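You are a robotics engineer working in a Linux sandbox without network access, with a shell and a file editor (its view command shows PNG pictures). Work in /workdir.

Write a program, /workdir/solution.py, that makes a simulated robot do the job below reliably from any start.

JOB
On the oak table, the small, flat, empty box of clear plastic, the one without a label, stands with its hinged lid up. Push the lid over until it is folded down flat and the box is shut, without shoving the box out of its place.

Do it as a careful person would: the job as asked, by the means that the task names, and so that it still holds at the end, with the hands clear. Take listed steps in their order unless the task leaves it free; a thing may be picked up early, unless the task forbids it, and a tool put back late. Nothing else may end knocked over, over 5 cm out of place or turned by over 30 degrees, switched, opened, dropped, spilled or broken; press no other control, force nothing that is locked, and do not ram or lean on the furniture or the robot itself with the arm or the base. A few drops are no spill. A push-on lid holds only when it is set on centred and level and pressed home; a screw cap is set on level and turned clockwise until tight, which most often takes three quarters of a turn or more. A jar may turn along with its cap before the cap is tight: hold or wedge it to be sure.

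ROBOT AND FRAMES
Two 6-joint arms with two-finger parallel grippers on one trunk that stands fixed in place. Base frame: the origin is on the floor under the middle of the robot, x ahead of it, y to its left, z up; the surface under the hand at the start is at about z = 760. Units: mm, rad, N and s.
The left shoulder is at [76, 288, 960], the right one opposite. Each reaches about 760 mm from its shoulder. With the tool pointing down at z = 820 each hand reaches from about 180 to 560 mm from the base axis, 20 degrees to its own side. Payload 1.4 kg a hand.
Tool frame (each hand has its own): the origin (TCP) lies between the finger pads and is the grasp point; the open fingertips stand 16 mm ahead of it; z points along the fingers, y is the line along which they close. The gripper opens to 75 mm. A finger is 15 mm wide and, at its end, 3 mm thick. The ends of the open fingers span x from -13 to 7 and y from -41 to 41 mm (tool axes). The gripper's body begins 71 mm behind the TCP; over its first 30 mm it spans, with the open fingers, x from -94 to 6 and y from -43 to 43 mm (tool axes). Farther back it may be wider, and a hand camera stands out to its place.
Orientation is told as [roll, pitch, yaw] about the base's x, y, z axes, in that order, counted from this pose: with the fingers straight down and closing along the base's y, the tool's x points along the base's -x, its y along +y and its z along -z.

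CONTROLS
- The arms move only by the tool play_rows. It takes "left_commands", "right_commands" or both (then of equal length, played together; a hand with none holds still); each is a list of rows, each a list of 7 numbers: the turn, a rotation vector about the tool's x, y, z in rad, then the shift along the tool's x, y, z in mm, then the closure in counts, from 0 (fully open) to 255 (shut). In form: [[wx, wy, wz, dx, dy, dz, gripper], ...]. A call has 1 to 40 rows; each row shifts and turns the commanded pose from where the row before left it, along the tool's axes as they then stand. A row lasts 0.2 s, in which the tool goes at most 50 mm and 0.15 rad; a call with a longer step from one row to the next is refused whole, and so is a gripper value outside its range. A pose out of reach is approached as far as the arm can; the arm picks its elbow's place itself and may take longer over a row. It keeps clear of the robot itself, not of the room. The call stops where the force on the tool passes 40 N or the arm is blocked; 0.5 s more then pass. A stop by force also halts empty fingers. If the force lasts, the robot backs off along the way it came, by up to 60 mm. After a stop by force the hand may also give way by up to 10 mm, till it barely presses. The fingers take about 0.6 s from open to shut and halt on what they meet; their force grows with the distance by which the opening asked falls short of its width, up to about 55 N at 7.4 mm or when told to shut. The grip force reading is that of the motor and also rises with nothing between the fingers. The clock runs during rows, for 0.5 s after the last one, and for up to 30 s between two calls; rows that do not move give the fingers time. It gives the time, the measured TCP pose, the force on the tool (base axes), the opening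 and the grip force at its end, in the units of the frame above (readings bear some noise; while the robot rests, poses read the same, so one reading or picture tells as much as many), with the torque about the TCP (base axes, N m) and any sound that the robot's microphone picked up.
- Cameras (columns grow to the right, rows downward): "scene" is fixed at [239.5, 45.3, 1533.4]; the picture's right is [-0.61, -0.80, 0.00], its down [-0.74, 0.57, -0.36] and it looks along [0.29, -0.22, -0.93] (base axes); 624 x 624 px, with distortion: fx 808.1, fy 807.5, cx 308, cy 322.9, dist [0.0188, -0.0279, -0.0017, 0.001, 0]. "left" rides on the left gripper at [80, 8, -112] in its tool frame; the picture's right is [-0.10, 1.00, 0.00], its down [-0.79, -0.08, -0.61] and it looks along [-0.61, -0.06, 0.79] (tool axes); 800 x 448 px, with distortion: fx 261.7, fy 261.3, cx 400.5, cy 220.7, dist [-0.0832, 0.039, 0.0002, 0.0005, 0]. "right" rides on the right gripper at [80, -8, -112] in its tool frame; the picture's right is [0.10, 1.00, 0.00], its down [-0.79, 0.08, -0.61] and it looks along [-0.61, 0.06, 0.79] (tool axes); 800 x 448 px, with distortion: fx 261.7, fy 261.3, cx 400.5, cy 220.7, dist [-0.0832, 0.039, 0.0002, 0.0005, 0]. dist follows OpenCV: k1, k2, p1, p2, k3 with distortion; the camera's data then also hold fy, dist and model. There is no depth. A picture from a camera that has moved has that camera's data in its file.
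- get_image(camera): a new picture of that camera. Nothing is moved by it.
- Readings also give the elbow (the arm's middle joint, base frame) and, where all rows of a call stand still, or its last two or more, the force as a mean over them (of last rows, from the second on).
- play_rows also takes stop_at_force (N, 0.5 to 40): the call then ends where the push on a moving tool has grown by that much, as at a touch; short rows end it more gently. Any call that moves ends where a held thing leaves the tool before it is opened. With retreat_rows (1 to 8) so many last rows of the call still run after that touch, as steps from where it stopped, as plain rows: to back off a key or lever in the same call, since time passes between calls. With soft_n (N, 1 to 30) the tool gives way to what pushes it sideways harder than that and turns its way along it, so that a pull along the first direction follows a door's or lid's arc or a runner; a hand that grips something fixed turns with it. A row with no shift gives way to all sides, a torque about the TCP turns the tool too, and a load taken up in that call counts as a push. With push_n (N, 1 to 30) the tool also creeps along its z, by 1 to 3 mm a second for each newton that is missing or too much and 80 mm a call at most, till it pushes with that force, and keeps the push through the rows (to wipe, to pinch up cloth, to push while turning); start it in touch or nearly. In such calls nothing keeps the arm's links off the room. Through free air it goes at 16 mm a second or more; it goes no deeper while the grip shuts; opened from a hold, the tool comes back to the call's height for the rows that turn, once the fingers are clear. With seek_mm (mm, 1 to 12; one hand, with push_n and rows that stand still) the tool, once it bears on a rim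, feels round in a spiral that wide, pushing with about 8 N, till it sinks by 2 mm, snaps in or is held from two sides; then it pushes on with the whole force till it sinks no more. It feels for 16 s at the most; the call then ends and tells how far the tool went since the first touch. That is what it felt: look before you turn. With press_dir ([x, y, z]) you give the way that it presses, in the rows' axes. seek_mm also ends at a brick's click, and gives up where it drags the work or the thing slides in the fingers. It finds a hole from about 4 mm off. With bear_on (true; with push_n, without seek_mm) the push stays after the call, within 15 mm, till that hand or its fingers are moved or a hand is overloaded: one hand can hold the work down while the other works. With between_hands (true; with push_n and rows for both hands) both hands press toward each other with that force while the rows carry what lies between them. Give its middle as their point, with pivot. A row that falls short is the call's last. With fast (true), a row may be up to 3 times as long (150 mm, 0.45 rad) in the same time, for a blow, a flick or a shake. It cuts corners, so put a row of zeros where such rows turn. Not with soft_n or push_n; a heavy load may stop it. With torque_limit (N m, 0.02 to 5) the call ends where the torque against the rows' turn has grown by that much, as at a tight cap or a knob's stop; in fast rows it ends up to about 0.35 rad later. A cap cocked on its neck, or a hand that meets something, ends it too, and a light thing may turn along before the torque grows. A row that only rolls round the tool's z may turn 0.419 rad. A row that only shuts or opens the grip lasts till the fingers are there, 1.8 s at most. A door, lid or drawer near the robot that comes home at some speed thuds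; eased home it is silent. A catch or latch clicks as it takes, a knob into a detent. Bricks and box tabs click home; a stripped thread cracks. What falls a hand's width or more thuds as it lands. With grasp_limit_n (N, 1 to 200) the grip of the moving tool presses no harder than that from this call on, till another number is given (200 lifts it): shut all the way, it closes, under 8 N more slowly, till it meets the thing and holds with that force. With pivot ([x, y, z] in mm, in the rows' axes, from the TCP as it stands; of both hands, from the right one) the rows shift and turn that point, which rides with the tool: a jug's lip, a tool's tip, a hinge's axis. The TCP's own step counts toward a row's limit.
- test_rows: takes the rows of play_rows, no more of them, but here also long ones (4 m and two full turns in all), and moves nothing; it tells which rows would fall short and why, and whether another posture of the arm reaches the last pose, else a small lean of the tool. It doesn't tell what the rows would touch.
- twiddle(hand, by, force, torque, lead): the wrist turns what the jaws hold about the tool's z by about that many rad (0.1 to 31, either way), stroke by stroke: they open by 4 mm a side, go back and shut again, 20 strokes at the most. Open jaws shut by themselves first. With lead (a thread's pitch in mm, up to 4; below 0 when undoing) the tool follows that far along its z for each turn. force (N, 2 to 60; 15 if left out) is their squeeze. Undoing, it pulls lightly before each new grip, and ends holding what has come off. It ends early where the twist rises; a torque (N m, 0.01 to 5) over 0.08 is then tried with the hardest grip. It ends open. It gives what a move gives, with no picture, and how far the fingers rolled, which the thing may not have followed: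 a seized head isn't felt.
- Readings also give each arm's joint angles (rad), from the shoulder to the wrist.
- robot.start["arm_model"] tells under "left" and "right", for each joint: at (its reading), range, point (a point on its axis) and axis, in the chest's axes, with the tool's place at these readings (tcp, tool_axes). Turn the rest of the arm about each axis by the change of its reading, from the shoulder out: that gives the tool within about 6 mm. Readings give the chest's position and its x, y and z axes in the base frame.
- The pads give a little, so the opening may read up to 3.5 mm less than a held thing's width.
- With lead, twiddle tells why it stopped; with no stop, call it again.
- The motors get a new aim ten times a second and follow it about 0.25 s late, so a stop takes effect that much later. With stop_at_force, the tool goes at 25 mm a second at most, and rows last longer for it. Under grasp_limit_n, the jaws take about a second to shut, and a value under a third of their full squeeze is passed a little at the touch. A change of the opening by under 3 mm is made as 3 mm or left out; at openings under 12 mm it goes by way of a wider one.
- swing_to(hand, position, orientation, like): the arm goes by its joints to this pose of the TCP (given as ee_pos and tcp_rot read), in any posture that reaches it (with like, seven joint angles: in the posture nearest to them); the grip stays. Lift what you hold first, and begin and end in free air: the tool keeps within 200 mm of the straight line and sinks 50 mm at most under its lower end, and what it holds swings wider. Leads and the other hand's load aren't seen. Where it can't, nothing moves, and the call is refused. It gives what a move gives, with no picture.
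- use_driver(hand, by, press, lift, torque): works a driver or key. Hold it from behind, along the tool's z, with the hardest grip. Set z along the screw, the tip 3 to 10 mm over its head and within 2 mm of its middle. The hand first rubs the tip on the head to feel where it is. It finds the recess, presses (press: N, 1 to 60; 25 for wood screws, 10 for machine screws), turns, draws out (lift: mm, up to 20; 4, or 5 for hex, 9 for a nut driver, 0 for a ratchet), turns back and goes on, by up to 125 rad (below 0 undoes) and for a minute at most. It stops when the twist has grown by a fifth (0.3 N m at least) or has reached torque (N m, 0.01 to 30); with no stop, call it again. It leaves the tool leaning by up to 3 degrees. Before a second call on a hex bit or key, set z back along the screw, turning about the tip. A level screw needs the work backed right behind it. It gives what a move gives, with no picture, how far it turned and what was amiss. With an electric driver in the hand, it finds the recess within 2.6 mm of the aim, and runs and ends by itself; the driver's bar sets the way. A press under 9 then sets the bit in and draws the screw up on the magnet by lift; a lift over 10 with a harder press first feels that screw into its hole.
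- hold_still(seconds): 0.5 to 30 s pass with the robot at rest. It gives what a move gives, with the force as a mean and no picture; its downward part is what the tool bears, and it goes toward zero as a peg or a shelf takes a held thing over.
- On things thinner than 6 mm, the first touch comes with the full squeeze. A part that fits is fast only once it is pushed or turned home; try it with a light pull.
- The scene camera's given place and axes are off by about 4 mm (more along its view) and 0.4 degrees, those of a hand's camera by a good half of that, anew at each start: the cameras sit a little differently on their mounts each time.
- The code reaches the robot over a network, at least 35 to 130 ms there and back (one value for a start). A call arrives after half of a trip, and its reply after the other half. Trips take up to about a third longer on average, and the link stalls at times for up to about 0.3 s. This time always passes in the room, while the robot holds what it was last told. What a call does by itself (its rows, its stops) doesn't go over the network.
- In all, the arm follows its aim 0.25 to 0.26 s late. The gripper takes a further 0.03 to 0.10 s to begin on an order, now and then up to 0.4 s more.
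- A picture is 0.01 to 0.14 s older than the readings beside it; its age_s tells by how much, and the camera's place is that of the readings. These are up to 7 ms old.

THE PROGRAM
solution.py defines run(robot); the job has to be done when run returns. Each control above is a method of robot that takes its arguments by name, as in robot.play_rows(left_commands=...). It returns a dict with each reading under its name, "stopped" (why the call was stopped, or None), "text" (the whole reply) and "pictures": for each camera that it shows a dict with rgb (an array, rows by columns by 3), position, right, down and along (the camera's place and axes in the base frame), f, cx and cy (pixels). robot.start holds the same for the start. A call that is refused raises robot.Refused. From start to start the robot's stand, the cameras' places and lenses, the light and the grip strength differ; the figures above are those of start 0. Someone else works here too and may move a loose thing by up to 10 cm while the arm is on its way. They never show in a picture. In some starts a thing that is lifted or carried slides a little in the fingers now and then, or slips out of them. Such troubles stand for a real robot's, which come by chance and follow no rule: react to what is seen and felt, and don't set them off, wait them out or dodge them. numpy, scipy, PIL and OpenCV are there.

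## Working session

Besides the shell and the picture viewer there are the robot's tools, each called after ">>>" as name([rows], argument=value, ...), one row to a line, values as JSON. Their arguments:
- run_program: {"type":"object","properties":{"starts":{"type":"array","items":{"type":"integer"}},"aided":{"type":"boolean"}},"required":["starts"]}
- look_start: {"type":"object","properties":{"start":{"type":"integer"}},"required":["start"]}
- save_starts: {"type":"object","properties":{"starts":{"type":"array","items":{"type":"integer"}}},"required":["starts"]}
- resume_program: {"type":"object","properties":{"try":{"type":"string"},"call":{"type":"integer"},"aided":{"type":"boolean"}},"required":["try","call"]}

Start 0 reads:
time_s: 0.0
left_ee_pos: [322.5, 83.1, 927.9]
left_tcp_rot: [-0.009, -0.002, -0.003]
left_ft_force: [0.0, 0.1, 0.0]
left_torque: [0.0, 0.0, 0.02]
left_width: 74.9
left_grasp_force: 0.0
left_joint angles: [0.614, 0.405, 0.0, 1.541, 1.189, 1.564, 0.611]
left_elbow: [161.0, 228.1, 1203.1]
right_ee_pos: [329.6, -216.7, 926.5]
right_tcp_rot: [0.009, -0.004, 0.0]
right_ft_force: [-0.2, -0.1, -0.1]
right_torque: [0.03, 0.02, -0.02]
right_width: 74.9
right_grasp_force: 0.1
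right_joint angles: [0.257, 0.215, 0.0, 1.799, 1.121, 1.564, 0.257]
right_elbow: [133.9, -281.0, 1218.0]
chest position: [0.0, 0.1, 959.9]
chest axes: [[1.0, 0.0, 0.0], [0.0, 1.0, 0.0], [0.0, 0.0, 1.0]]
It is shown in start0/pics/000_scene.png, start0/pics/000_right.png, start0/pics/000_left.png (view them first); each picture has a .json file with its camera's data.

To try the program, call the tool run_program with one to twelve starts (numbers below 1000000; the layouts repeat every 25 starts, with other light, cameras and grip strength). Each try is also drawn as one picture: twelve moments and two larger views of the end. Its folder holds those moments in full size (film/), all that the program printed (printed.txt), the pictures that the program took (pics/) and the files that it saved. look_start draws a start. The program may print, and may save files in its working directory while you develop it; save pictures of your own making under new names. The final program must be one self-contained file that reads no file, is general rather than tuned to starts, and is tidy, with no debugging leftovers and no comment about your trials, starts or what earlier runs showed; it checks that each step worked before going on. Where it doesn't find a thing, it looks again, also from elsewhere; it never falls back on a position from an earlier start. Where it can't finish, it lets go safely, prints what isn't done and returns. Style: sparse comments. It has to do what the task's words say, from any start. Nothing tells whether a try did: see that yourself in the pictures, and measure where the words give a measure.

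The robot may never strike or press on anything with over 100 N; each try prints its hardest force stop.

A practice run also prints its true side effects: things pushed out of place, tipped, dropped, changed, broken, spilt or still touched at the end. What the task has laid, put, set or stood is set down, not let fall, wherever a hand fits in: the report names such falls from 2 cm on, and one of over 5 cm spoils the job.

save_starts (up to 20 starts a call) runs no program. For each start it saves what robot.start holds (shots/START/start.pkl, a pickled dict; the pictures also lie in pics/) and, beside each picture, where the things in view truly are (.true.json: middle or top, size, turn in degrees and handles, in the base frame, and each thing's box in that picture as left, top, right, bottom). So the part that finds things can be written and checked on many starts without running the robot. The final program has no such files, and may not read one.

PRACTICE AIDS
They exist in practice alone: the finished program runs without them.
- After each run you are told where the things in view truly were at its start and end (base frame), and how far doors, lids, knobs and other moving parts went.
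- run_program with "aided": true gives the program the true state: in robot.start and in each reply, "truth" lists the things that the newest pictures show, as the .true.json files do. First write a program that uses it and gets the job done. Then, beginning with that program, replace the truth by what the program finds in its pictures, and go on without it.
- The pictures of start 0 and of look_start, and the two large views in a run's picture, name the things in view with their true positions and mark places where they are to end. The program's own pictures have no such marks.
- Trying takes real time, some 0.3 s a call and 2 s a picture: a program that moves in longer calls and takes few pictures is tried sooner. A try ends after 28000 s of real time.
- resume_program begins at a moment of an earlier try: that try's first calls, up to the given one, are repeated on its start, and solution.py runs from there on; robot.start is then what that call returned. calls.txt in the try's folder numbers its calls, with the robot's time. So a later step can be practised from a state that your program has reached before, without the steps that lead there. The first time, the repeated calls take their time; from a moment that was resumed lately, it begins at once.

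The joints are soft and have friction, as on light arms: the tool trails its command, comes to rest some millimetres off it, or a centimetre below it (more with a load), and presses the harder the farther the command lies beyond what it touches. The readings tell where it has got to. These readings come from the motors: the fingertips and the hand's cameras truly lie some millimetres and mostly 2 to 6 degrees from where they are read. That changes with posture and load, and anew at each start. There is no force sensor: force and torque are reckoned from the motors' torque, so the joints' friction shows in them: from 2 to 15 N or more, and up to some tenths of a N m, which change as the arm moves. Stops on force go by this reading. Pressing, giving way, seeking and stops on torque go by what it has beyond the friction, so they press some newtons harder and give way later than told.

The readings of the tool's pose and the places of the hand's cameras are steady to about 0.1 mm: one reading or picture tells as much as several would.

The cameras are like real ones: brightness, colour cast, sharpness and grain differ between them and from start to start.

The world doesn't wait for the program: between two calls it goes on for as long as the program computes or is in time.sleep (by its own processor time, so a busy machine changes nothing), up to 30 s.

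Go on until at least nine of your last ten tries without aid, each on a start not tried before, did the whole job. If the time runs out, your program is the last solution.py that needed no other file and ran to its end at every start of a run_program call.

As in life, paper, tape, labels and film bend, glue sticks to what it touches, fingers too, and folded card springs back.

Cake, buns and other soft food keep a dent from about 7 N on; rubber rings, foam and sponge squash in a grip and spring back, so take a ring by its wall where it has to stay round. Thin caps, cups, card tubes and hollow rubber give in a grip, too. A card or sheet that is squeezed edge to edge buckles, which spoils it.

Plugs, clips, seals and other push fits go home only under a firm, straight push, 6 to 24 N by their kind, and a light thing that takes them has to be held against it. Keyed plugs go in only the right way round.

```bash
cd /workdir; ls -laR . | head -50; cat start0/pics/*.json; nproc; python3 -c "import cv2,scipy,numpy;print(cv2.__version__,scipy.__version__,numpy.__version__)"
```

```text
.:
total 16
drwxr-xr-x  4 agent agent 4096 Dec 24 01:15 .
drwxr-xr-x 22 root  root  4096 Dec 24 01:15 ..
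drwxr-xr-x  2 agent agent 4096 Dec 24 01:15 pics
drwxr-xr-x  3 agent agent 4096 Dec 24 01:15 start0

./pics:
total 8
drwxr-xr-x 2 agent agent 4096 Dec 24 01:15 .
drwxr-xr-x 4 agent agent 4096 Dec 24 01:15 ..

./start0:
total 12
drwxr-xr-x 3 agent agent 4096 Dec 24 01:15 .
drwxr-xr-x 4 agent agent 4096 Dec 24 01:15 ..
drwxr-xr-x 2 agent agent 4096 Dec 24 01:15 pics

./start0/pics:
total 1648
drwxr-xr-x 2 agent agent   4096 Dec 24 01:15 .
drwxr-xr-x 3 agent agent   4096 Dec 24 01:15 ..
-rw-r--r-- 1 agent agent    272 Jan  1  1970 000_left.json
-rw-r--r-- 1 agent agent 479645 Jan  1  1970 000_left.png
-rw-r--r-- 1 agent agent    274 Jan  1  1970 000_right.json
-rw-r--r-- 1 agent agent 541925 Jan  1  1970 000_right.png
-rw-r--r-- 1 agent agent    274 Jan  1  1970 000_scene.json
-rw-r--r-- 1 agent agent 635203 Jan  1  1970 000_scene.png
{"position": [242.9, 91.5, 1040.5], "right": [0.0993, 0.995, -0.0085], "down": [0.7856, -0.0732, 0.6144], "along": [0.6107, -0.0678, -0.789], "f": 261.7, "cx": 400.5, "cy": 220.7, "fy": 261.3, "dist": [-0.0832, 0.039, 0.0002, 0.0005, 0], "model": "radial", "age_s": 0.126}{"position": [249.8, -226.7, 1039.3], "right": [-0.0989, 0.9951, 0.0076], "down": [0.7843, 0.0732, 0.6161], "along": [0.6125, 0.0669, -0.7877], "f": 261.7, "cx": 400.5, "cy": 220.7, "fy": 261.3, "dist": [-0.0832, 0.039, 0.0002, 0.0005, 0], "model": "radial", "age_s": 0.134}{"position": [239.5, 45.3, 1533.4], "right": [-0.6065, -0.7951, 0.0], "down": [-0.7413, 0.5655, -0.3616], "along": [0.2875, -0.2193, -0.9323], "f": 808.1, "cx": 308.0, "cy": 322.9, "fy": 807.5, "dist": [0.0188, -0.0279, -0.0017, 0.001, 0], "model": "radial", "age_s": 0.124}2
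4.12.0 1.16.1 2.3.5
```

View /workdir/start0/pics/000_scene.png

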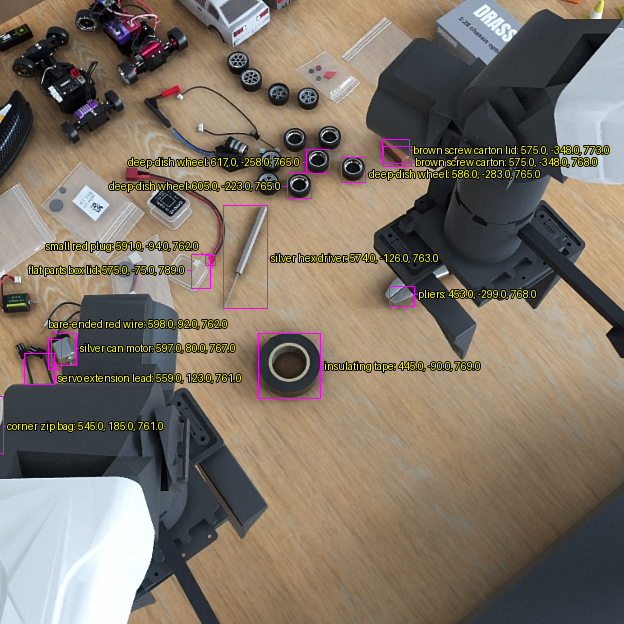

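View /workdir/start0/pics/000_right.png

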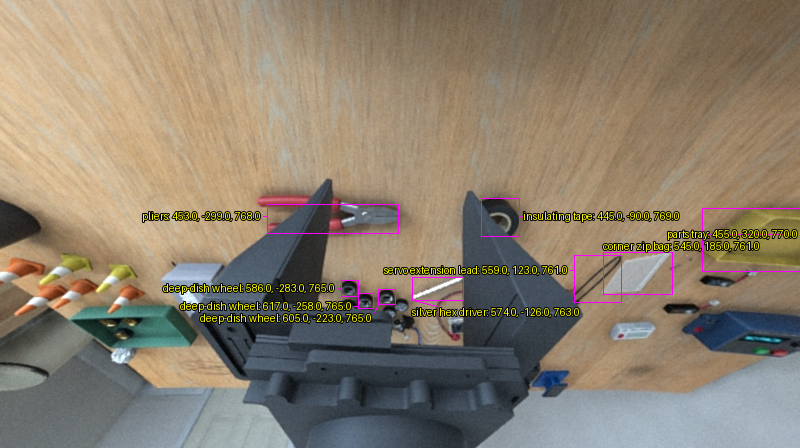

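View /workdir/start0/pics/000_left.png

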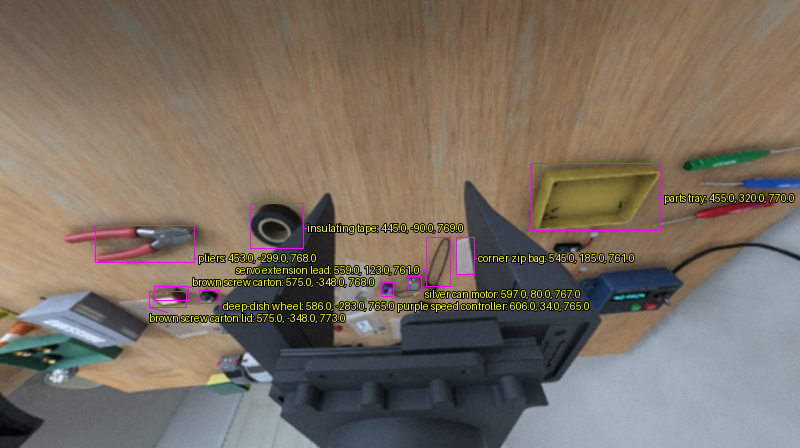

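>>> save_starts(starts=[0,1,2,3,4,5,6,7,8,9,10,11,12,13,14,15,16,17,18,19])

```text
shots/0: start.pkl, pics/000_scene.true.json, pics/000_right.true.json, pics/000_left.true.json
shots/1: start.pkl, pics/000_scene.true.json, pics/000_right.true.json, pics/000_left.true.json
shots/2: start.pkl, pics/000_scene.true.json, pics/000_right.true.json, pics/000_left.true.json
shots/3: start.pkl, pics/000_scene.true.json, pics/000_right.true.json, pics/000_left.true.json
shots/4: start.pkl, pics/000_scene.true.json, pics/000_right.true.json, pics/000_left.true.json
shots/5: start.pkl, pics/000_scene.true.json, pics/000_right.true.json, pics/000_left.true.json
shots/6: start.pkl, pics/000_scene.true.json, pics/000_right.true.json, pics/000_left.true.json
shots/7: start.pkl, pics/000_scene.true.json, pics/000_right.true.json, pics/000_left.true.json
shots/8: start.pkl, pics/000_scene.true.json, pics/000_right.true.json, pics/000_left.true.json
shots/9: start.pkl, pics/000_scene.true.json, pics/000_right.true.json, pics/000_left.true.json
shots/10: start.pkl, pics/000_scene.true.json, pics/000_right.true.json, pics/000_left.true.json
shots/11: start.pkl, pics/000_scene.true.json, pics/000_right.true.json, pics/000_left.true.json
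shots/12: start.pkl, pics/000_scene.true.json, pics/000_right.true.json, pics/000_left.true.json
shots/13: start.pkl, pics/000_scene.true.json, pics/000_right.true.json, pics/000_left.true.json
shots/14: start.pkl, pics/000_scene.true.json, pics/000_right.true.json, pics/000_left.true.json
shots/15: start.pkl, pics/000_scene.true.json, pics/000_right.true.json, pics/000_left.true.json
shots/16: start.pkl, pics/000_scene.true.json, pics/000_right.true.json, pics/000_left.true.json
shots/17: start.pkl, pics/000_scene.true.json, pics/000_right.true.json, pics/000_left.true.json
shots/18: start.pkl, pics/000_scene.true.json, pics/000_right.true.json, pics/000_left.true.json
shots/19: start.pkl, pics/000_scene.true.json, pics/000_right.true.json, pics/000_left.true.json
```

```bash
cd /workdir; ls shots/0 shots/0/pics; cat shots/0/pics/000_scene.true.json | head -c 5000; echo; python3 -c "
import pickle,json
s=pickle.load(open('shots/0/start.pkl','rb'))
for k,v in s.items():
    if k=='pictures':
        for c,p in v.items(): print(c,{a:(b if a!='rgb' else b.shape) for a,b in p.items()})
    else: print(k,v)
"
```

```text
shots/0:
pics
start.pkl

shots/0/pics:
000_left.json
000_left.png
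000_left.true.json
000_right.json
000_right.png
000_right.true.json
000_scene.json
000_scene.png
000_scene.true.json
{"time_s": 0.0, "things": [{"name": "flat parts box lid", "centre": [575.0, -75.0, 789.0], "handles": [[576.0, -74.0, 807.0]], "moves": "turns", "axis": [0.41, -0.91, 0.0], "pivot": [576.0, -74.0, 771.0], "now": 90.0, "shut_open": [0.0, 170.0], "box": [191, 254, 210, 288]}, {"name": "pliers", "centre": [453.0, -299.0, 768.0], "size": [173.0, 40.0, 16.0], "yaw": 94.0, "tilt": 1, "foot_top_z": [758.0, 777.0], "handles": [[448.0, -339.0, 767.0]], "box": [389, 286, 414, 306]}, {"name": "insulating tape", "centre": [445.0, -90.0, 769.0], "size": [62.0, 62.0, 19.0], "yaw": 90.0, "tilt": 0, "foot_top_z": [760.0, 779.0], "box": [258, 333, 320, 398]}, {"name": "servo extension lead", "centre": [559.0, 123.0, 761.0], "corners": [[507.0, 132.0, 761.0], [607.0, 101.0, 762.0], [616.0, 116.0, 762.0], [510.0, 138.0, 761.0]], "top_z": 762.0, "box": [24, 353, 54, 384]}, {"name": "corner zip bag", "centre": [545.0, 185.0, 761.0], "size": [70.0, 100.0, 2.0], "yaw": 90.0, "tilt": 0, "foot_top_z": [760.0, 762.0], "box": [-14, 396, 3, 453]}, {"name": "deep-dish wheel", "centre": [586.0, -283.0, 765.0], "size": [26.0, 26.0, 10.0], "yaw": 100.0, "tilt": 0, "foot_top_z": [760.0, 770.0], "box": [341, 157, 365, 182]}, {"name": "silver hex driver", "centre": [574.0, -126.0, 763.0], "size": [104.0, 74.0, 7.0], "yaw": 90.0, "tilt": 0, "foot_top_z": [760.0, 767.0], "box": [223, 205, 267, 308]}, {"name": "parts tray", "centre": [455.0, 320.0, 770.0], "size": [130.0, 80.0, 20.0], "yaw": 88.0, "tilt": 0, "foot_top_z": [760.0, 780.0]}, {"name": "silver can motor", "centre": [597.0, 80.0, 767.0], "size": [24.0, 20.0, 15.0], "yaw": -10.0, "tilt": 0, "foot_top_z": [760.0, 775.0], "box": [51, 333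, 76, 365]}, {"name": "brown screw carton lid", "centre": [575.0, -348.0, 773.0], "size": [43.0, 33.0, 7.0], "yaw": 93.0, "tilt": 0, "foot_top_z": [769.0, 776.0], "box": [382, 139, 409, 163]}, {"name": "deep-dish wheel", "centre": [605.0, -223.0, 765.0], "size": [26.0, 26.0, 10.0], "yaw": -11.0, "tilt": 0, "foot_top_z": [760.0, 770.0], "box": [287, 173, 311, 198]}, {"name": "bare-ended red wire", "centre": [598.0, 92.0, 762.0], "corners": [[577.0, 94.0, 761.0], [614.0, 86.0, 767.0], [613.0, 89.0, 764.0], [577.0, 94.0, 761.0]], "top_z": 769.0, "box": [48, 339, 61, 369]}, {"name": "brown screw carton", "centre": [575.0, -348.0, 768.0], "size": [40.0, 30.0, 15.0], "yaw": 93.0, "tilt": 0, "foot_top_z": [760.0, 775.0], "box": [383, 146, 411, 166]}, {"name": "purple speed controller", "centre": [606.0, 34.0, 765.0], "size": [16.0, 22.0, 11.0], "yaw": 62.0, "tilt": 0, "foot_top_z": [760.0, 771.0]}, {"name": "deep-dish wheel", "centre": [617.0, -258.0, 765.0], "size": [26.0, 26.0, 10.0], "yaw": -48.0, "tilt": 0, "foot_top_z": [760.0, 770.0], "box": [306, 149, 329, 173]}, {"name": "small red plug", "centre": [591.0, -94.0, 762.0], "size": [9.0, 6.0, 4.0], "yaw": 105.0, "tilt": 0, "foot_top_z": [760.0, 764.0], "box": [205, 255, 215, 265]}]}
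stopped None
text time_s: 0.0
left_ee_pos: [322.5, 83.1, 927.9]
left_tcp_rot: [-0.009, -0.002, -0.003]
left_ft_force: [0.0, 0.1, 0.0]
left_torque: [0.0, 0.0, 0.02]
left_width: 74.9
left_grasp_force: 0.0
left_joint angles: [0.614, 0.405, 0.0, 1.541, 1.189, 1.564, 0.611]
left_elbow: [161.0, 228.1, 1203.1]
right_ee_pos: [329.6, -216.7, 926.5]
right_tcp_rot: [0.009, -0.004, 0.0]
right_ft_force: [-0.2, -0.1, -0.1]
right_torque: [0.03, 0.02, -0.02]
right_width: 74.9
right_grasp_force: 0.1
right_joint angles: [0.257, 0.215, 0.0, 1.799, 1.121, 1.564, 0.257]
right_elbow: [133.9, -281.0, 1218.0]
chest position: [0.0, 0.1, 959.9]
chest axes: [[1.0, 0.0, 0.0], [0.0, 1.0, 0.0], [0.0, 0.0, 1.0]]
time_s 0.0
left_ee_pos [322.5, 83.1, 927.9]
left_tcp_rot [-0.009, -0.002, -0.003]
left_ft_force [0.0, 0.1, 0.0]
left_torque [0.0, 0.0, 0.02]
left_width 74.9
left_grasp_force 0.0
left_joint angles [0.614, 0.405, 0.0, 1.541, 1.189, 1.564, 0.611]
left_elbow [161.0, 228.1, 1203.1]
right_ee_pos [329.6, -216.7, 926.5]
right_tcp_rot [0.009, -0.004, 0.0]
right_ft_force [-0.2, -0.1, -0.1]
right_torque [0.03, 0.02, -0.02]
right_width 74.9
right_grasp_force 0.1
right_joint angles [0.257, 0.215, 0.0, 1.799, 1.121, 1.564, 0.257]
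right_elbow [133.9, -281.0, 1218.0]
chest position [0.0, 0.1, 959.9]
chest axes [[1.0, 0.0, 0.0], [0.0, 1.0, 0.0], [0.0, 0.0, 1.0]]
scene {'position': array([ 239.5,   45.3, 1533.4]), 'right': array([-0.6065, -0.7951,  0.    ]), 'down': array([-0.7413,  0.5655, -0.3616]), 'along': array([ 0.2875, -0.2193, -0.9323]), 'f': 808.1, 'cx': 308.0, 'cy': 322.9, 'fy': 807.5, 'dist': array([ 0.0188, -0.0279, -0.0017,  0.001 ,  0.    ]), 'model': 'radial', 'age_s': 0.124, 'rgb': (624, 624, 3)}
right {'position': array([ 249.8, -226.7, 1039.3]), 'right': array([-0.0989,  0.9951,  0.0076]), 'down': array([0.7843, 0.0732, 0.6161]), 'along': array([ 0.6125,  0.0669, -0.7877]), 'f': 261.7, 'cx': 400.5, 'cy': 220.7, 'fy': 261.3, 'dist': array([-0.0832,  0.039 ,  0.0002,  0.0005,  0.    ]), 'model': 'radial', 'age_s': 0.134, 'rgb': (448, 800, 3)}
left {'position': array([ 242.9,   91.5, 1040.5]), 'right': array([ 0.0993,  0.995 , -0.0085]), 'down': array([ 0.7856, -0.0732,  0.6144]), 'along': array([ 0.6107, -0.0678, -0.789 ]), 'f': 261.7, 'cx': 400.5, 'cy': 220.7, 'fy': 261.3, 'dist': array([-0.0832,  0.039 ,  0.0002,  0.0005,  0.    ]), 'model': 'radial', 'age_s': 0.126, 'rgb': (448, 800, 3)}
arm_model {'left': {'at': [0.61383, 0.40561, 0.0, 1.54165, 1.18787, 1.56451, 0.61069], 'range': [[-2.58309, 3.01942], [-1.53589, 2.05949], [0.0, 0.0], [0.03491, 3.05433], [-1.53589, 1.53589], [0.03491, 3.10669], [-2.05949, 2.05949]], 'point': [[60.0, 300.0, -40.9], [76.3, 288.5, 0.0], [76.3, 288.5, 0.0], [161.5, 228.5, 242.6], [365.8, 84.5, 208.3], [398.5, 61.5, 134.6], [366.2, 84.0, 99.0]], 'axis': [[0.0, 0.0, -1.0], [0.576, 0.8175, 0.0], [0.0, 0.0, 0.0], [0.576, 0.8175, 0.0], [0.576, 0.8175, 0.0], [0.8175, -0.5759, 0.0066], [-0.0017, 0.0089, 1.0]], 'slides': [False, False, False, False, False, False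, False], 'tcp': [322.5, 82.9, -32.0], 'tool_axes': [[-1.0, 0.003, -0.0018], [0.003, 1.0, -0.0089], [0.0017, -0.0089, -1.0]]}, 'right': {'at': [0.25587, 0.21468, 0.0, 1.79996, 1.12102, 1.56399, 0.25569], 'range': [[-2.58309, 3.01942], [-1.53589, 2.05949], [0.0, 0.0], [0.03491, 3.05433], [-1.53589, 1.53589], [0.03491, 3.10669], [-2.05949, 2.05949]], 'point': [[60.0, -300.0, -40.9], [79.3, -294.9, 0.0], [79.3, -294.9, 0.0], [133.8, -280.7, 257.9], [372.7, -218.1, 206.9], [411.4, -208.1, 133.2], [373.3, -217.8, 97.6]], 'axis': [[0.0, 0.0, 1.0], [-0.2531, 0.9674, 0.0], [0.0, 0.0, 0.0], [-0.2531, 0.9674, 0.0], [-0.2531, 0.9674, 0.0], [-0.9674, -0.2531, -0.0059], [0.0039, 0.0081, -1.0]], 'slides': [False, False, False, False, False, False, False], 'tcp': [329.8, -216.7, -33.5], 'tool_axes': [[-1.0, -0.0002, -0.0039], [-0.0002, 1.0, 0.0081], [0.0039, 0.0081, -1.0]]}}
```

>>> save_starts(starts=[20,21,22,23,24,25,26,27,28,29,30,31,32,33,34,35,36,37,38,39])

```text
shots/20: start.pkl, pics/000_scene.true.json, pics/000_right.true.json, pics/000_left.true.json
shots/21: start.pkl, pics/000_scene.true.json, pics/000_right.true.json, pics/000_left.true.json
shots/22: start.pkl, pics/000_scene.true.json, pics/000_right.true.json, pics/000_left.true.json
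shots/23: start.pkl, pics/000_scene.true.json, pics/000_right.true.json, pics/000_left.true.json
shots/24: start.pkl, pics/000_scene.true.json, pics/000_right.true.json, pics/000_left.true.json
shots/25: start.pkl, pics/000_scene.true.json, pics/000_right.true.json, pics/000_left.true.json
shots/26: start.pkl, pics/000_scene.true.json, pics/000_right.true.json, pics/000_left.true.json
shots/27: start.pkl, pics/000_scene.true.json, pics/000_right.true.json, pics/000_left.true.json
shots/28: start.pkl, pics/000_scene.true.json, pics/000_right.true.json, pics/000_left.true.json
shots/29: start.pkl, pics/000_scene.true.json, pics/000_right.true.json, pics/000_left.true.json
shots/30: start.pkl, pics/000_scene.true.json, pics/000_right.true.json, pics/000_left.true.json
shots/31: start.pkl, pics/000_scene.true.json, pics/000_right.true.json, pics/000_left.true.json
shots/32: start.pkl, pics/000_scene.true.json, pics/000_right.true.json, pics/000_left.true.json
shots/33: start.pkl, pics/000_scene.true.json, pics/000_right.true.json, pics/000_left.true.json
shots/34: start.pkl, pics/000_scene.true.json, pics/000_right.true.json, pics/000_left.true.json
shots/35: start.pkl, pics/000_scene.true.json, pics/000_right.true.json, pics/000_left.true.json
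shots/36: start.pkl, pics/000_scene.true.json, pics/000_right.true.json, pics/000_left.true.json
shots/37: start.pkl, pics/000_scene.true.json, pics/000_right.true.json, pics/000_left.true.json
shots/38: start.pkl, pics/000_scene.true.json, pics/000_right.true.json, pics/000_left.true.json
shots/39: start.pkl, pics/000_scene.true.json, pics/000_right.true.json, pics/000_left.true.json
```

```bash
cd /workdir; cat > show.py <<'E'
import pickle,json,glob,numpy as np,cv2
for i in range(40):
    s=pickle.load(open(f'shots/{i}/start.pkl','rb'))
    seen={}
    for c in ('scene','left','right'):
        for t in json.load(open(f'shots/{i}/pics/000_{c}.true.json'))['things']:
            if 'box' in t['name']: seen.setdefault(t['name'],t)
    p=s['pictures']['scene']
    print(i,p['position'],p['along'],p['f'],p['rgb'].shape,s['left_ee_pos'],s['right_ee_pos'],s['chest position'])
    for k,t in seen.items(): print('   ',t)
ims=[cv2.imread(f'shots/{i}/pics/000_scene.png') for i in range(12)]
ims=[cv2.resize(i,(624,624)) for i in ims]
cv2.imwrite('m1.png',np.vstack([np.hstack(ims[0:3]),np.hstack(ims[3:6])]))
cv2.imwrite('m2.png',np.vstack([np.hstack(ims[6:9]),np.hstack(ims[9:12])]))
E
python3 show.py
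```

```text
0 [ 239.5   45.3 1533.4] [ 0.2875 -0.2193 -0.9323] 808.1 (624, 624, 3) [322.5, 83.1, 927.9] [329.6, -216.7, 926.5] [0.0, 0.1, 959.9]
    {'name': 'flat parts box lid', 'centre': [575.0, -75.0, 789.0], 'handles': [[576.0, -74.0, 807.0]], 'moves': 'turns', 'axis': [0.41, -0.91, 0.0], 'pivot': [576.0, -74.0, 771.0], 'now': 90.0, 'shut_open': [0.0, 170.0], 'box': [191, 254, 210, 288]}
1 [ 462.   -12.3 1598.9] [ 0.0206  0.0707 -0.9973] 850.5 (624, 624, 3) [302.0, 140.8, 1019.2] [257.8, -85.4, 999.5] [0.0, 0.1, 960.1]
    {'name': 'flat parts box lid', 'centre': [575.0, 26.0, 789.0], 'handles': [[575.0, 26.0, 807.0]], 'moves': 'turns', 'axis': [0.41, -0.91, 0.0], 'pivot': [576.0, 26.0, 771.0], 'now': 90.0, 'shut_open': [0.0, 170.0], 'box': [393, 305, 418, 331]}
2 [ 159.3   64.4 1909.2] [ 0.2635 -0.1094 -0.9584] 850.5 (624, 624, 3) [259.2, 87.1, 1016.9] [314.4, -109.6, 981.1] [0.1, 0.1, 960.1]
    {'name': 'flat parts box lid', 'centre': [575.0, -24.0, 789.0], 'handles': [[576.0, -24.0, 807.0]], 'moves': 'turns', 'axis': [0.41, -0.91, 0.0], 'pivot': [576.0, -24.0, 771.0], 'now': 90.0, 'shut_open': [0.0, 170.0], 'box': [236, 260, 252, 282]}
    {'name': 'flat parts box', 'centre': [593.0, -16.0, 765.0], 'size': [28.0, 35.0, 11.0], 'yaw': 114.0, 'tilt': 0, 'foot_top_z': [760.0, 771.0], 'box': [220, 253, 249, 282]}
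3 [ 426.2 -136.3 1567. ] [ 0.0864  0.156  -0.984 ] 850.5 (624, 624, 3) [366.3, 149.4, 927.2] [350.5, -180.1, 926.7] [-0.0, -0.1, 959.9]
    {'name': 'flat parts box lid', 'centre': [575.0, -75.0, 789.0], 'handles': [[576.0, -74.0, 807.0]], 'moves': 'turns', 'axis': [0.41, -0.91, 0.0], 'pivot': [576.0, -74.0, 771.0], 'now': 90.0, 'shut_open': [0.0, 170.0], 'box': [398, 332, 428, 357]}
4 [ 636.3  185.7 1534.4] [-0.2622 -0.2726 -0.9257] 850.5 (624, 624, 3) [302.8, 137.6, 962.8] [369.1, -137.7, 926.9] [-0.0, 0.1, 960.0]
    {'name': 'flat parts box lid', 'centre': [575.0, 25.0, 789.0], 'handles': [[576.0, 26.0, 807.0]], 'moves': 'turns', 'axis': [0.41, -0.91, 0.0], 'pivot': [576.0, 26.0, 771.0], 'now': 90.0, 'shut_open': [0.0, 170.0], 'box': [219, 466, 251, 488]}
    {'name': 'flat parts box', 'centre': [593.0, 34.0, 765.0], 'size': [28.0, 35.0, 11.0], 'yaw': 114.0, 'tilt': 0, 'foot_top_z': [760.0, 771.0], 'box': [206, 480, 249, 526]}
5 [ 486.7  -60.3 1612. ] [-0.0194  0.0789 -0.9967] 850.5 (624, 624, 3) [258.5, 91.6, 994.6] [343.9, -193.7, 963.0] [-0.1, -0.1, 960.0]
    {'name': 'flat parts box lid', 'centre': [575.0, -25.0, 789.0], 'handles': [[576.0, -24.0, 807.0]], 'moves': 'turns', 'axis': [0.41, -0.91, 0.0], 'pivot': [576.0, -24.0, 771.0], 'now': 90.0, 'shut_open': [0.0, 170.0], 'box': [403, 357, 416, 386]}
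    {'name': 'flat parts box', 'centre': [593.0, -16.0, 765.0], 'size': [28.0, 35.0, 11.0], 'yaw': 114.0, 'tilt': 0, 'foot_top_z': [760.0, 771.0], 'box': [406, 352, 445, 384]}
6 [ 413.1  -29.2 1575.7] [ 0.1081 -0.0432 -0.9932] 850.5 (624, 624, 3) [319.9, 82.1, 926.7] [357.0, -168.2, 926.7] [0.2, -0.1, 959.9]
    {'name': 'flat parts box lid', 'centre': [575.0, -75.0, 789.0], 'handles': [[576.0, -74.0, 807.0]], 'moves': 'turns', 'axis': [0.41, -0.91, 0.0], 'pivot': [576.0, -74.0, 771.0], 'now': 90.0, 'shut_open': [0.0, 170.0], 'box': [283, 222, 306, 251]}
    {'name': 'flat parts box', 'centre': [593.0, -66.0, 765.0], 'size': [28.0, 35.0, 11.0], 'yaw': 114.0, 'tilt': 0, 'foot_top_z': [760.0, 771.0], 'box': [259, 206, 301, 248]}
7 [ 433.7 -100.5 1562.9] [ 0.0704  0.2391 -0.9684] 850.5 (624, 624, 3) [347.6, 184.2, 926.8] [317.3, -100.9, 927.1] [0.2, -0.1, 960.1]
    {'name': 'flat parts box lid', 'centre': [575.0, 25.0, 789.0], 'handles': [[576.0, 26.0, 807.0]], 'moves': 'turns', 'axis': [0.41, -0.91, 0.0], 'pivot': [576.0, 26.0, 771.0], 'now': 90.0, 'shut_open': [0.0, 170.0], 'box': [399, 345, 425, 376]}
8 [ 368.8  109.1 1594.5] [ 0.1721 -0.2109 -0.9622] 850.5 (624, 624, 3) [298.3, 150.8, 979.7] [340.1, -198.2, 926.2] [0.1, -0.1, 960.1]
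    {'name': 'flat parts box lid', 'centre': [575.0, -25.0, 789.0], 'handles': [[576.0, -24.0, 807.0]], 'moves': 'turns', 'axis': [0.41, -0.91, 0.0], 'pivot': [576.0, -24.0, 771.0], 'now': 90.0, 'shut_open': [0.0, 170.0], 'box': [231, 294, 245, 329]}
9 [ 525.8  -52.6 1619.6] [-0.0826 -0.0014 -0.9966] 850.5 (624, 624, 3) [309.8, 126.1, 957.6] [370.9, -256.5, 926.7] [0.2, -0.0, 959.9]
    {'name': 'flat parts box lid', 'centre': [575.0, -75.0, 789.0], 'handles': [[576.0, -74.0, 807.0]], 'moves': 'turns', 'axis': [0.41, -0.91, 0.0], 'pivot': [576.0, -74.0, 771.0], 'now': 90.0, 'shut_open': [0.0, 170.0], 'box': [276, 439, 305, 454]}
10 [ 228.3  -73.3 1538.5] [ 0.3072  0.2114 -0.9279] 820.9 (624, 624, 3) [303.2, 136.3, 972.6] [316.3, -102.4, 927.4] [-0.1, -0.1, 959.9]
    {'name': 'flat parts box lid', 'centre': [575.0, 25.0, 789.0], 'handles': [[576.0, 26.0, 807.0]], 'moves': 'turns', 'axis': [0.41, -0.91, 0.0], 'pivot': [576.0, 26.0, 771.0], 'now': 90.0, 'shut_open': [0.0, 170.0], 'box': [409, 274, 441, 297]}
    {'name': 'flat parts box', 'centre': [593.0, 34.0, 765.0], 'size': [28.0, 35.0, 11.0], 'yaw': 114.0, 'tilt': 0, 'foot_top_z': [760.0, 771.0], 'box': [408, 260, 440, 297]}
11 [ 534.8  101.4 1604.2] [-0.0909 -0.1805 -0.9794] 850.5 (624, 624, 3) [371.8, 193.4, 926.8] [256.5, -89.2, 1001.2] [-0.0, -0.1, 960.0]
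    {'name': 'flat parts box lid', 'centre': [575.0, -24.0, 789.0], 'handles': [[576.0, -24.0, 807.0]], 'moves': 'turns', 'axis': [0.41, -0.91, 0.0], 'pivot': [576.0, -24.0, 771.0], 'now': 90.0, 'shut_open': [0.0, 170.0], 'box': [189, 384, 215, 408]}
12 [ 189.3 -160.2 1560.7] [ 0.3301  0.26   -0.9074] 843.5 (624, 624, 3) [253.3, 104.1, 1011.2] [356.4, -169.8, 926.9] [0.1, -0.0, 959.8]
    {'name': 'flat parts box lid', 'centre': [575.0, -75.0, 789.0], 'handles': [[576.0, -74.0, 807.0]], 'moves': 'turns', 'axis': [0.41, -0.91, 0.0], 'pivot': [576.0, -74.0, 771.0], 'now': 90.0, 'shut_open': [0.0, 170.0], 'box': [457, 314, 490, 338]}
    {'name': 'flat parts box', 'centre': [593.0, -66.0, 765.0], 'size': [28.0, 35.0, 11.0], 'yaw': 114.0, 'tilt': 0, 'foot_top_z': [760.0, 771.0], 'box': [456, 301, 489, 338]}
13 [ 484.5 -174.8 1555.3] [-0.0194  0.3606 -0.9325] 850.5 (624, 624, 3) [309.2, 125.3, 968.0] [310.2, -116.2, 966.4] [-0.0, -0.1, 960.1]
    {'name': 'flat parts box lid', 'centre': [575.0, 25.0, 789.0], 'handles': [[576.0, 26.0, 807.0]], 'moves': 'turns', 'axis': [0.41, -0.91, 0.0], 'pivot': [576.0, 26.0, 771.0], 'now': 90.0, 'shut_open': [0.0, 170.0], 'box': [406, 414, 424, 450]}
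    {'name': 'flat parts box', 'centre': [593.0, 34.0, 765.0], 'size': [28.0, 35.0, 11.0], 'yaw': 114.0, 'tilt': 0, 'foot_top_z': [760.0, 771.0], 'box': [409, 411, 453, 451]}
14 [ 289.8  -14.2 1603.7] [ 0.2549 -0.1052 -0.9612] 850.5 (624, 624, 3) [258.3, 91.3, 1006.5] [380.2, -207.9, 926.5] [-0.0, -0.0, 960.1]
    {'name': 'flat parts box lid', 'centre': [575.0, -25.0, 789.0], 'handles': [[576.0, -24.0, 807.0]], 'moves': 'turns', 'axis': [0.41, -0.91, 0.0], 'pivot': [576.0, -24.0, 771.0], 'now': 90.0, 'shut_open': [0.0, 170.0], 'box': [205, 277, 228, 306]}
    {'name': 'flat parts box', 'centre': [593.0, -16.0, 765.0], 'size': [28.0, 35.0, 11.0], 'yaw': 114.0, 'tilt': 0, 'foot_top_z': [760.0, 771.0], 'box': [185, 266, 225, 306]}
15 [ 305.3   41.7 1562.5] [ 0.2475  0.0932 -0.9644] 850.5 (624, 624, 3) [348.1, 190.6, 926.2] [320.5, -90.7, 965.0] [0.1, -0.1, 959.9]
    {'name': 'flat parts box lid', 'centre': [575.0, 25.0, 789.0], 'handles': [[576.0, 26.0, 807.0]], 'moves': 'turns', 'axis': [0.41, -0.91, 0.0], 'pivot': [576.0, 26.0, 771.0], 'now': 90.0, 'shut_open': [0.0, 170.0], 'box': [403, 272, 436, 290]}
16 [ 481.2 -193.7 1583.4] [-0.0402  0.3188 -0.947 ] 850.5 (624, 624, 3) [260.6, 75.4, 982.4] [358.0, -165.8, 926.9] [-0.2, -0.1, 960.2]
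    {'name': 'flat parts box lid', 'centre': [575.0, -25.0, 789.0], 'handles': [[576.0, -24.0, 807.0]], 'moves': 'turns', 'axis': [0.41, -0.91, 0.0], 'pivot': [576.0, -24.0, 771.0], 'now': 90.0, 'shut_open': [0.0, 170.0], 'box': [422, 417, 440, 452]}
    {'name': 'flat parts box', 'centre': [593.0, -16.0, 765.0], 'size': [28.0, 35.0, 11.0], 'yaw': 114.0, 'tilt': 0, 'foot_top_z': [760.0, 771.0], 'box': [426, 415, 468, 452]}
17 [ 211.1  -62.4 1564.3] [ 0.2862  0.1971 -0.9377] 787.8 (624, 624, 3) [288.9, 168.3, 1017.7] [307.7, -129.7, 968.1] [-0.1, -0.0, 960.2]
    {'name': 'flat parts box lid', 'centre': [575.0, 25.0, 789.0], 'handles': [[576.0, 26.0, 807.0]], 'moves': 'turns', 'axis': [0.41, -0.91, 0.0], 'pivot': [576.0, 26.0, 771.0], 'now': 90.0, 'shut_open': [0.0, 170.0], 'box': [414, 257, 444, 277]}
    {'name': 'flat parts box', 'centre': [593.0, 34.0, 765.0], 'size': [28.0, 35.0, 11.0], 'yaw': 114.0, 'tilt': 0, 'foot_top_z': [760.0, 771.0], 'box': [413, 244, 443, 278]}
18 [ 487.1 -115.4 1570.5] [-0.0186  0.163  -0.9864] 850.5 (624, 624, 3) [318.6, 94.7, 957.9] [312.0, -116.5, 980.3] [0.1, 0.0, 959.9]
    {'name': 'flat parts box lid', 'centre': [575.0, -24.0, 789.0], 'handles': [[576.0, -24.0, 807.0]], 'moves': 'turns', 'axis': [0.41, -0.91, 0.0], 'pivot': [576.0, -24.0, 771.0], 'now': 90.0, 'shut_open': [0.0, 170.0], 'box': [402, 357, 418, 389]}
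19 [ 198.4   89.9 1545.4] [ 0.3938 -0.129  -0.9101] 850.5 (624, 624, 3) [333.3, 211.3, 926.3] [311.3, -119.6, 962.1] [-0.0, 0.2, 960.1]
    {'name': 'flat parts box lid', 'centre': [575.0, 25.0, 789.0], 'handles': [[576.0, 26.0, 807.0]], 'moves': 'turns', 'axis': [0.41, -0.91, 0.0], 'pivot': [576.0, 26.0, 771.0], 'now': 90.0, 'shut_open': [0.0, 170.0], 'box': [228, 274, 253, 305]}
20 [ 218.9   58.8 1532.3] [ 0.3417 -0.179  -0.9226] 849.4 (624, 624, 3) [319.7, 101.7, 927.0] [307.8, -125.9, 986.3] [-0.0, -0.1, 959.7]
    {'name': 'flat parts box lid', 'centre': [575.0, -24.0, 789.0], 'handles': [[576.0, -24.0, 807.0]], 'moves': 'turns', 'axis': [0.41, -0.91, 0.0], 'pivot': [576.0, -24.0, 771.0], 'now': 90.0, 'shut_open': [0.0, 170.0], 'box': [190, 264, 214, 298]}
    {'name': 'flat parts box', 'centre': [593.0, -16.0, 765.0], 'size': [28.0, 35.0, 11.0], 'yaw': 114.0, 'tilt': 0, 'foot_top_z': [760.0, 771.0], 'box': [170, 260, 210, 299]}
21 [ 267.4  -96.6 1555.1] [ 0.2844  0.2808 -0.9167] 850.5 (624, 624, 3) [339.3, 204.3, 927.3] [311.2, -120.4, 951.8] [0.0, 0.1, 960.0]
    {'name': 'flat parts box lid', 'centre': [575.0, 25.0, 789.0], 'handles': [[576.0, 26.0, 807.0]], 'moves': 'turns', 'axis': [0.41, -0.91, 0.0], 'pivot': [576.0, 26.0, 771.0], 'now': 90.0, 'shut_open': [0.0, 170.0], 'box': [423, 339, 455, 364]}
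22 [ 230.4  -36.4 1561.1] [ 0.3146  0.1183 -0.9418] 791.8 (624, 624, 3) [304.2, 139.5, 1009.0] [298.2, -150.1, 973.9] [-0.2, 0.0, 960.0]
    {'name': 'flat parts box lid', 'centre': [575.0, -25.0, 789.0], 'handles': [[576.0, -24.0, 807.0]], 'moves': 'turns', 'axis': [0.41, -0.91, 0.0], 'pivot': [576.0, -24.0, 771.0], 'now': 90.0, 'shut_open': [0.0, 170.0], 'box': [398, 256, 429, 275]}
    {'name': 'flat parts box', 'centre': [593.0, -16.0, 765.0], 'size': [28.0, 35.0, 11.0], 'yaw': 114.0, 'tilt': 0, 'foot_top_z': [760.0, 771.0], 'box': [394, 242, 424, 276]}
23 [ 421.4    1.7 1589.1] [ 0.0903 -0.0262 -0.9956] 850.5 (624, 624, 3) [316.2, 105.3, 965.8] [339.5, -199.7, 968.4] [0.1, -0.0, 959.8]
    {'name': 'flat parts box lid', 'centre': [575.0, -25.0, 789.0], 'handles': [[576.0, -24.0, 807.0]], 'moves': 'turns', 'axis': [0.41, -0.91, 0.0], 'pivot': [576.0, -24.0, 771.0], 'now': 90.0, 'shut_open': [0.0, 170.0], 'box': [271, 230, 297, 256]}
24 [ 414.4 -117.2 1598.9] [ 0.0982  0.1825 -0.9783] 850.5 (624, 624, 3) [360.4, 163.7, 927.0] [292.3, -161.8, 982.1] [0.1, 0.0, 959.8]
    {'name': 'flat parts box lid', 'centre': [575.0, -25.0, 789.0], 'handles': [[576.0, -24.0, 807.0]], 'moves': 'turns', 'axis': [0.41, -0.91, 0.0], 'pivot': [576.0, -24.0, 771.0], 'now': 90.0, 'shut_open': [0.0, 170.0], 'box': [397, 331, 424, 356]}
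25 [ 205.3 -116.2 1542.8] [ 0.3633  0.1716 -0.9157] 850.5 (624, 624, 3) [314.0, 116.0, 954.6] [334.7, -208.1, 980.8] [-0.1, -0.0, 959.9]
    {'name': 'flat parts box lid', 'centre': [575.0, -75.0, 789.0], 'handles': [[576.0, -74.0, 807.0]], 'moves': 'turns', 'axis': [0.41, -0.91, 0.0], 'pivot': [576.0, -74.0, 771.0], 'now': 90.0, 'shut_open': [0.0, 170.0], 'box': [420, 284, 453, 306]}
26 [ 256.7  -75.1 1548.9] [ 0.3323  0.2293 -0.9149] 850.5 (624, 624, 3) [370.7, 139.9, 927.5] [304.1, -135.9, 957.3] [0.0, 0.1, 959.8]
    {'name': 'flat parts box lid', 'centre': [575.0, 25.0, 789.0], 'handles': [[576.0, 26.0, 807.0]], 'moves': 'turns', 'axis': [0.41, -0.91, 0.0], 'pivot': [576.0, 26.0, 771.0], 'now': 90.0, 'shut_open': [0.0, 170.0], 'box': [400, 331, 433, 352]}
    {'name': 'flat parts box', 'centre': [593.0, 34.0, 765.0], 'size': [28.0, 35.0, 11.0], 'yaw': 114.0, 'tilt': 0, 'foot_top_z': [760.0, 771.0], 'box': [400, 315, 433, 354]}
27 [ 257.5   14.2 1579. ] [ 0.3416 -0.0156 -0.9397] 850.5 (624, 624, 3) [355.2, 174.1, 952.2] [306.3, -131.2, 1013.5] [0.0, 0.1, 960.1]
    {'name': 'flat parts box lid', 'centre': [575.0, -24.0, 789.0], 'handles': [[576.0, -24.0, 807.0]], 'moves': 'turns', 'axis': [0.41, -0.91, 0.0], 'pivot': [576.0, -24.0, 771.0], 'now': 90.0, 'shut_open': [0.0, 170.0], 'box': [323, 280, 350, 306]}
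28 [ 221.3  -33.9 1559.7] [ 0.3858 -0.0642 -0.9203] 850.5 (624, 624, 3) [321.7, 85.6, 964.9] [282.6, -176.8, 1000.3] [-0.0, -0.1, 960.0]
    {'name': 'flat parts box lid', 'centre': [575.0, -75.0, 789.0], 'handles': [[576.0, -74.0, 807.0]], 'moves': 'turns', 'axis': [0.41, -0.91, 0.0], 'pivot': [576.0, -74.0, 771.0], 'now': 90.0, 'shut_open': [0.0, 170.0], 'box': [283, 286, 308, 314]}
    {'name': 'flat parts box', 'centre': [593.0, -66.0, 765.0], 'size': [28.0, 35.0, 11.0], 'yaw': 114.0, 'tilt': 0, 'foot_top_z': [760.0, 771.0], 'box': [266, 275, 305, 316]}
29 [ 106.6   30.9 1902.9] [ 0.3522 -0.0404 -0.9351] 850.5 (624, 624, 3) [291.9, 160.1, 1020.9] [302.4, -138.9, 1016.1] [-0.0, -0.1, 960.0]
    {'name': 'flat parts box lid', 'centre': [575.0, 26.0, 789.0], 'handles': [[575.0, 26.0, 807.0]], 'moves': 'turns', 'axis': [0.41, -0.91, 0.0], 'pivot': [576.0, 26.0, 771.0], 'now': 90.0, 'shut_open': [0.0, 170.0], 'box': [269, 288, 287, 306]}
30 [ 238.9 -140.2 1532.3] [ 0.295   0.2308 -0.9272] 831.1 (624, 624, 3) [321.6, 96.8, 927.1] [347.9, -187.0, 950.8] [-0.1, -0.0, 960.0]
    {'name': 'flat parts box lid', 'centre': [575.0, -25.0, 789.0], 'handles': [[576.0, -24.0, 807.0]], 'moves': 'turns', 'axis': [0.41, -0.91, 0.0], 'pivot': [576.0, -24.0, 771.0], 'now': 90.0, 'shut_open': [0.0, 170.0], 'box': [408, 274, 440, 297]}
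31 [ 231.1   52.9 1537.8] [ 0.3136 -0.2025 -0.9277] 821.0 (624, 624, 3) [322.3, 93.0, 957.6] [305.9, -134.0, 959.4] [0.0, 0.3, 960.0]
    {'name': 'flat parts box lid', 'centre': [575.0, -75.0, 789.0], 'handles': [[576.0, -74.0, 807.0]], 'moves': 'turns', 'axis': [0.41, -0.91, 0.0], 'pivot': [576.0, -74.0, 771.0], 'now': 90.0, 'shut_open': [0.0, 170.0], 'box': [219, 247, 240, 282]}
    {'name': 'flat parts box', 'centre': [593.0, -66.0, 765.0], 'size': [28.0, 35.0, 11.0], 'yaw': 114.0, 'tilt': 0, 'foot_top_z': [760.0, 771.0], 'box': [196, 246, 237, 284]}
32 [ 400.2 -149.7 1567.9] [ 0.0903  0.3235 -0.9419] 850.5 (624, 624, 3) [308.2, 125.9, 1004.4] [312.8, -116.1, 957.4] [-0.1, 0.0, 959.8]
    {'name': 'flat parts box lid', 'centre': [575.0, 25.0, 789.0], 'handles': [[576.0, 26.0, 807.0]], 'moves': 'turns', 'axis': [0.41, -0.91, 0.0], 'pivot': [576.0, 26.0, 771.0], 'now': 90.0, 'shut_open': [0.0, 170.0], 'box': [424, 372, 450, 403]}
    {'name': 'flat parts box', 'centre': [593.0, 34.0, 765.0], 'size': [28.0, 35.0, 11.0], 'yaw': 114.0, 'tilt': 0, 'foot_top_z': [760.0, 771.0], 'box': [427, 360, 471, 403]}
33 [ 213.9  -89.1 1553.9] [ 0.4016  0.1393 -0.9051] 850.5 (624, 624, 3) [312.5, 117.3, 997.6] [369.4, -200.2, 965.0] [0.0, 0.2, 960.1]
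    {'name': 'flat parts box lid', 'centre': [575.0, -25.0, 789.0], 'handles': [[576.0, -24.0, 807.0]], 'moves': 'turns', 'axis': [0.41, -0.91, 0.0], 'pivot': [576.0, -24.0, 771.0], 'now': 90.0, 'shut_open': [0.0, 170.0], 'box': [355, 310, 385, 331]}
    {'name': 'flat parts box', 'centre': [593.0, -16.0, 765.0], 'size': [28.0, 35.0, 11.0], 'yaw': 114.0, 'tilt': 0, 'foot_top_z': [760.0, 771.0], 'box': [351, 296, 382, 332]}
34 [ 285.3  -32.9 1575. ] [ 0.2869  0.0798 -0.9546] 850.5 (624, 624, 3) [316.9, 100.4, 962.9] [324.5, -224.2, 926.5] [0.0, -0.1, 960.0]
    {'name': 'flat parts box lid', 'centre': [575.0, -75.0, 789.0], 'handles': [[576.0, -74.0, 807.0]], 'moves': 'turns', 'axis': [0.41, -0.91, 0.0], 'pivot': [576.0, -74.0, 771.0], 'now': 90.0, 'shut_open': [0.0, 170.0], 'box': [413, 292, 446, 311]}
35 [ 311.7   31.1 1586.8] [ 0.2686 -0.0085 -0.9632] 850.5 (624, 624, 3) [357.4, 160.2, 926.8] [262.7, -68.0, 977.4] [-0.0, 0.1, 960.0]
    {'name': 'flat parts box lid', 'centre': [575.0, 25.0, 789.0], 'handles': [[576.0, 26.0, 807.0]], 'moves': 'turns', 'axis': [0.41, -0.91, 0.0], 'pivot': [576.0, 26.0, 771.0], 'now': 90.0, 'shut_open': [0.0, 170.0], 'box': [292, 271, 319, 295]}
    {'name': 'flat parts box', 'centre': [593.0, 34.0, 765.0], 'size': [28.0, 35.0, 11.0], 'yaw': 114.0, 'tilt': 0, 'foot_top_z': [760.0, 771.0], 'box': [278, 254, 315, 294]}
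36 [ 226.9   69.1 1546.3] [ 0.2917 -0.1917 -0.9371] 824.3 (624, 624, 3) [306.9, 127.8, 979.7] [297.2, -150.8, 986.0] [0.1, -0.0, 960.0]
    {'name': 'flat parts box lid', 'centre': [575.0, -25.0, 789.0], 'handles': [[576.0, -24.0, 807.0]], 'moves': 'turns', 'axis': [0.41, -0.91, 0.0], 'pivot': [576.0, -24.0, 771.0], 'now': 90.0, 'shut_open': [0.0, 170.0], 'box': [184, 253, 206, 285]}
37 [ 302.   -45.9 1568.2] [ 0.2729  0.0728 -0.9593] 850.5 (624, 624, 3) [327.9, 66.0, 927.6] [300.4, -144.1, 1016.7] [0.1, 0.1, 959.9]
    {'name': 'flat parts box lid', 'centre': [575.0, -74.0, 789.0], 'handles': [[576.0, -74.0, 807.0]], 'moves': 'turns', 'axis': [0.41, -0.91, 0.0], 'pivot': [576.0, -74.0, 771.0], 'now': 90.0, 'shut_open': [0.0, 170.0], 'box': [397, 276, 429, 295]}
    {'name': 'flat parts box', 'centre': [593.0, -66.0, 765.0], 'size': [28.0, 35.0, 11.0], 'yaw': 114.0, 'tilt': 0, 'foot_top_z': [760.0, 771.0], 'box': [389, 256, 424, 295]}
38 [ 132.1   11.2 1873.1] [ 0.3459  0.0458 -0.9372] 850.5 (624, 624, 3) [385.4, 167.3, 927.4] [317.3, -97.0, 952.7] [-0.1, 0.1, 960.1]
    {'name': 'flat parts box lid', 'centre': [575.0, 26.0, 789.0], 'handles': [[575.0, 26.0, 807.0]], 'moves': 'turns', 'axis': [0.41, -0.91, 0.0], 'pivot': [576.0, 26.0, 771.0], 'now': 90.0, 'shut_open': [0.0, 170.0], 'box': [334, 283, 356, 298]}
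    {'name': 'flat parts box', 'centre': [593.0, 34.0, 765.0], 'size': [28.0, 35.0, 11.0], 'yaw': 114.0, 'tilt': 0, 'foot_top_z': [760.0, 771.0], 'box': [328, 270, 352, 297]}
39 [ 189.3  -29.9 1560.7] [ 0.4053  0.0825 -0.9104] 850.5 (624, 624, 3) [299.7, 148.6, 1021.6] [296.3, -153.8, 1022.8] [0.1, -0.1, 960.1]
    {'name': 'flat parts box lid', 'centre': [575.0, -24.0, 789.0], 'handles': [[576.0, -24.0, 807.0]], 'moves': 'turns', 'axis': [0.41, -0.91, 0.0], 'pivot': [576.0, -24.0, 771.0], 'now': 90.0, 'shut_open': [0.0, 170.0], 'box': [366, 282, 395, 305]}
```

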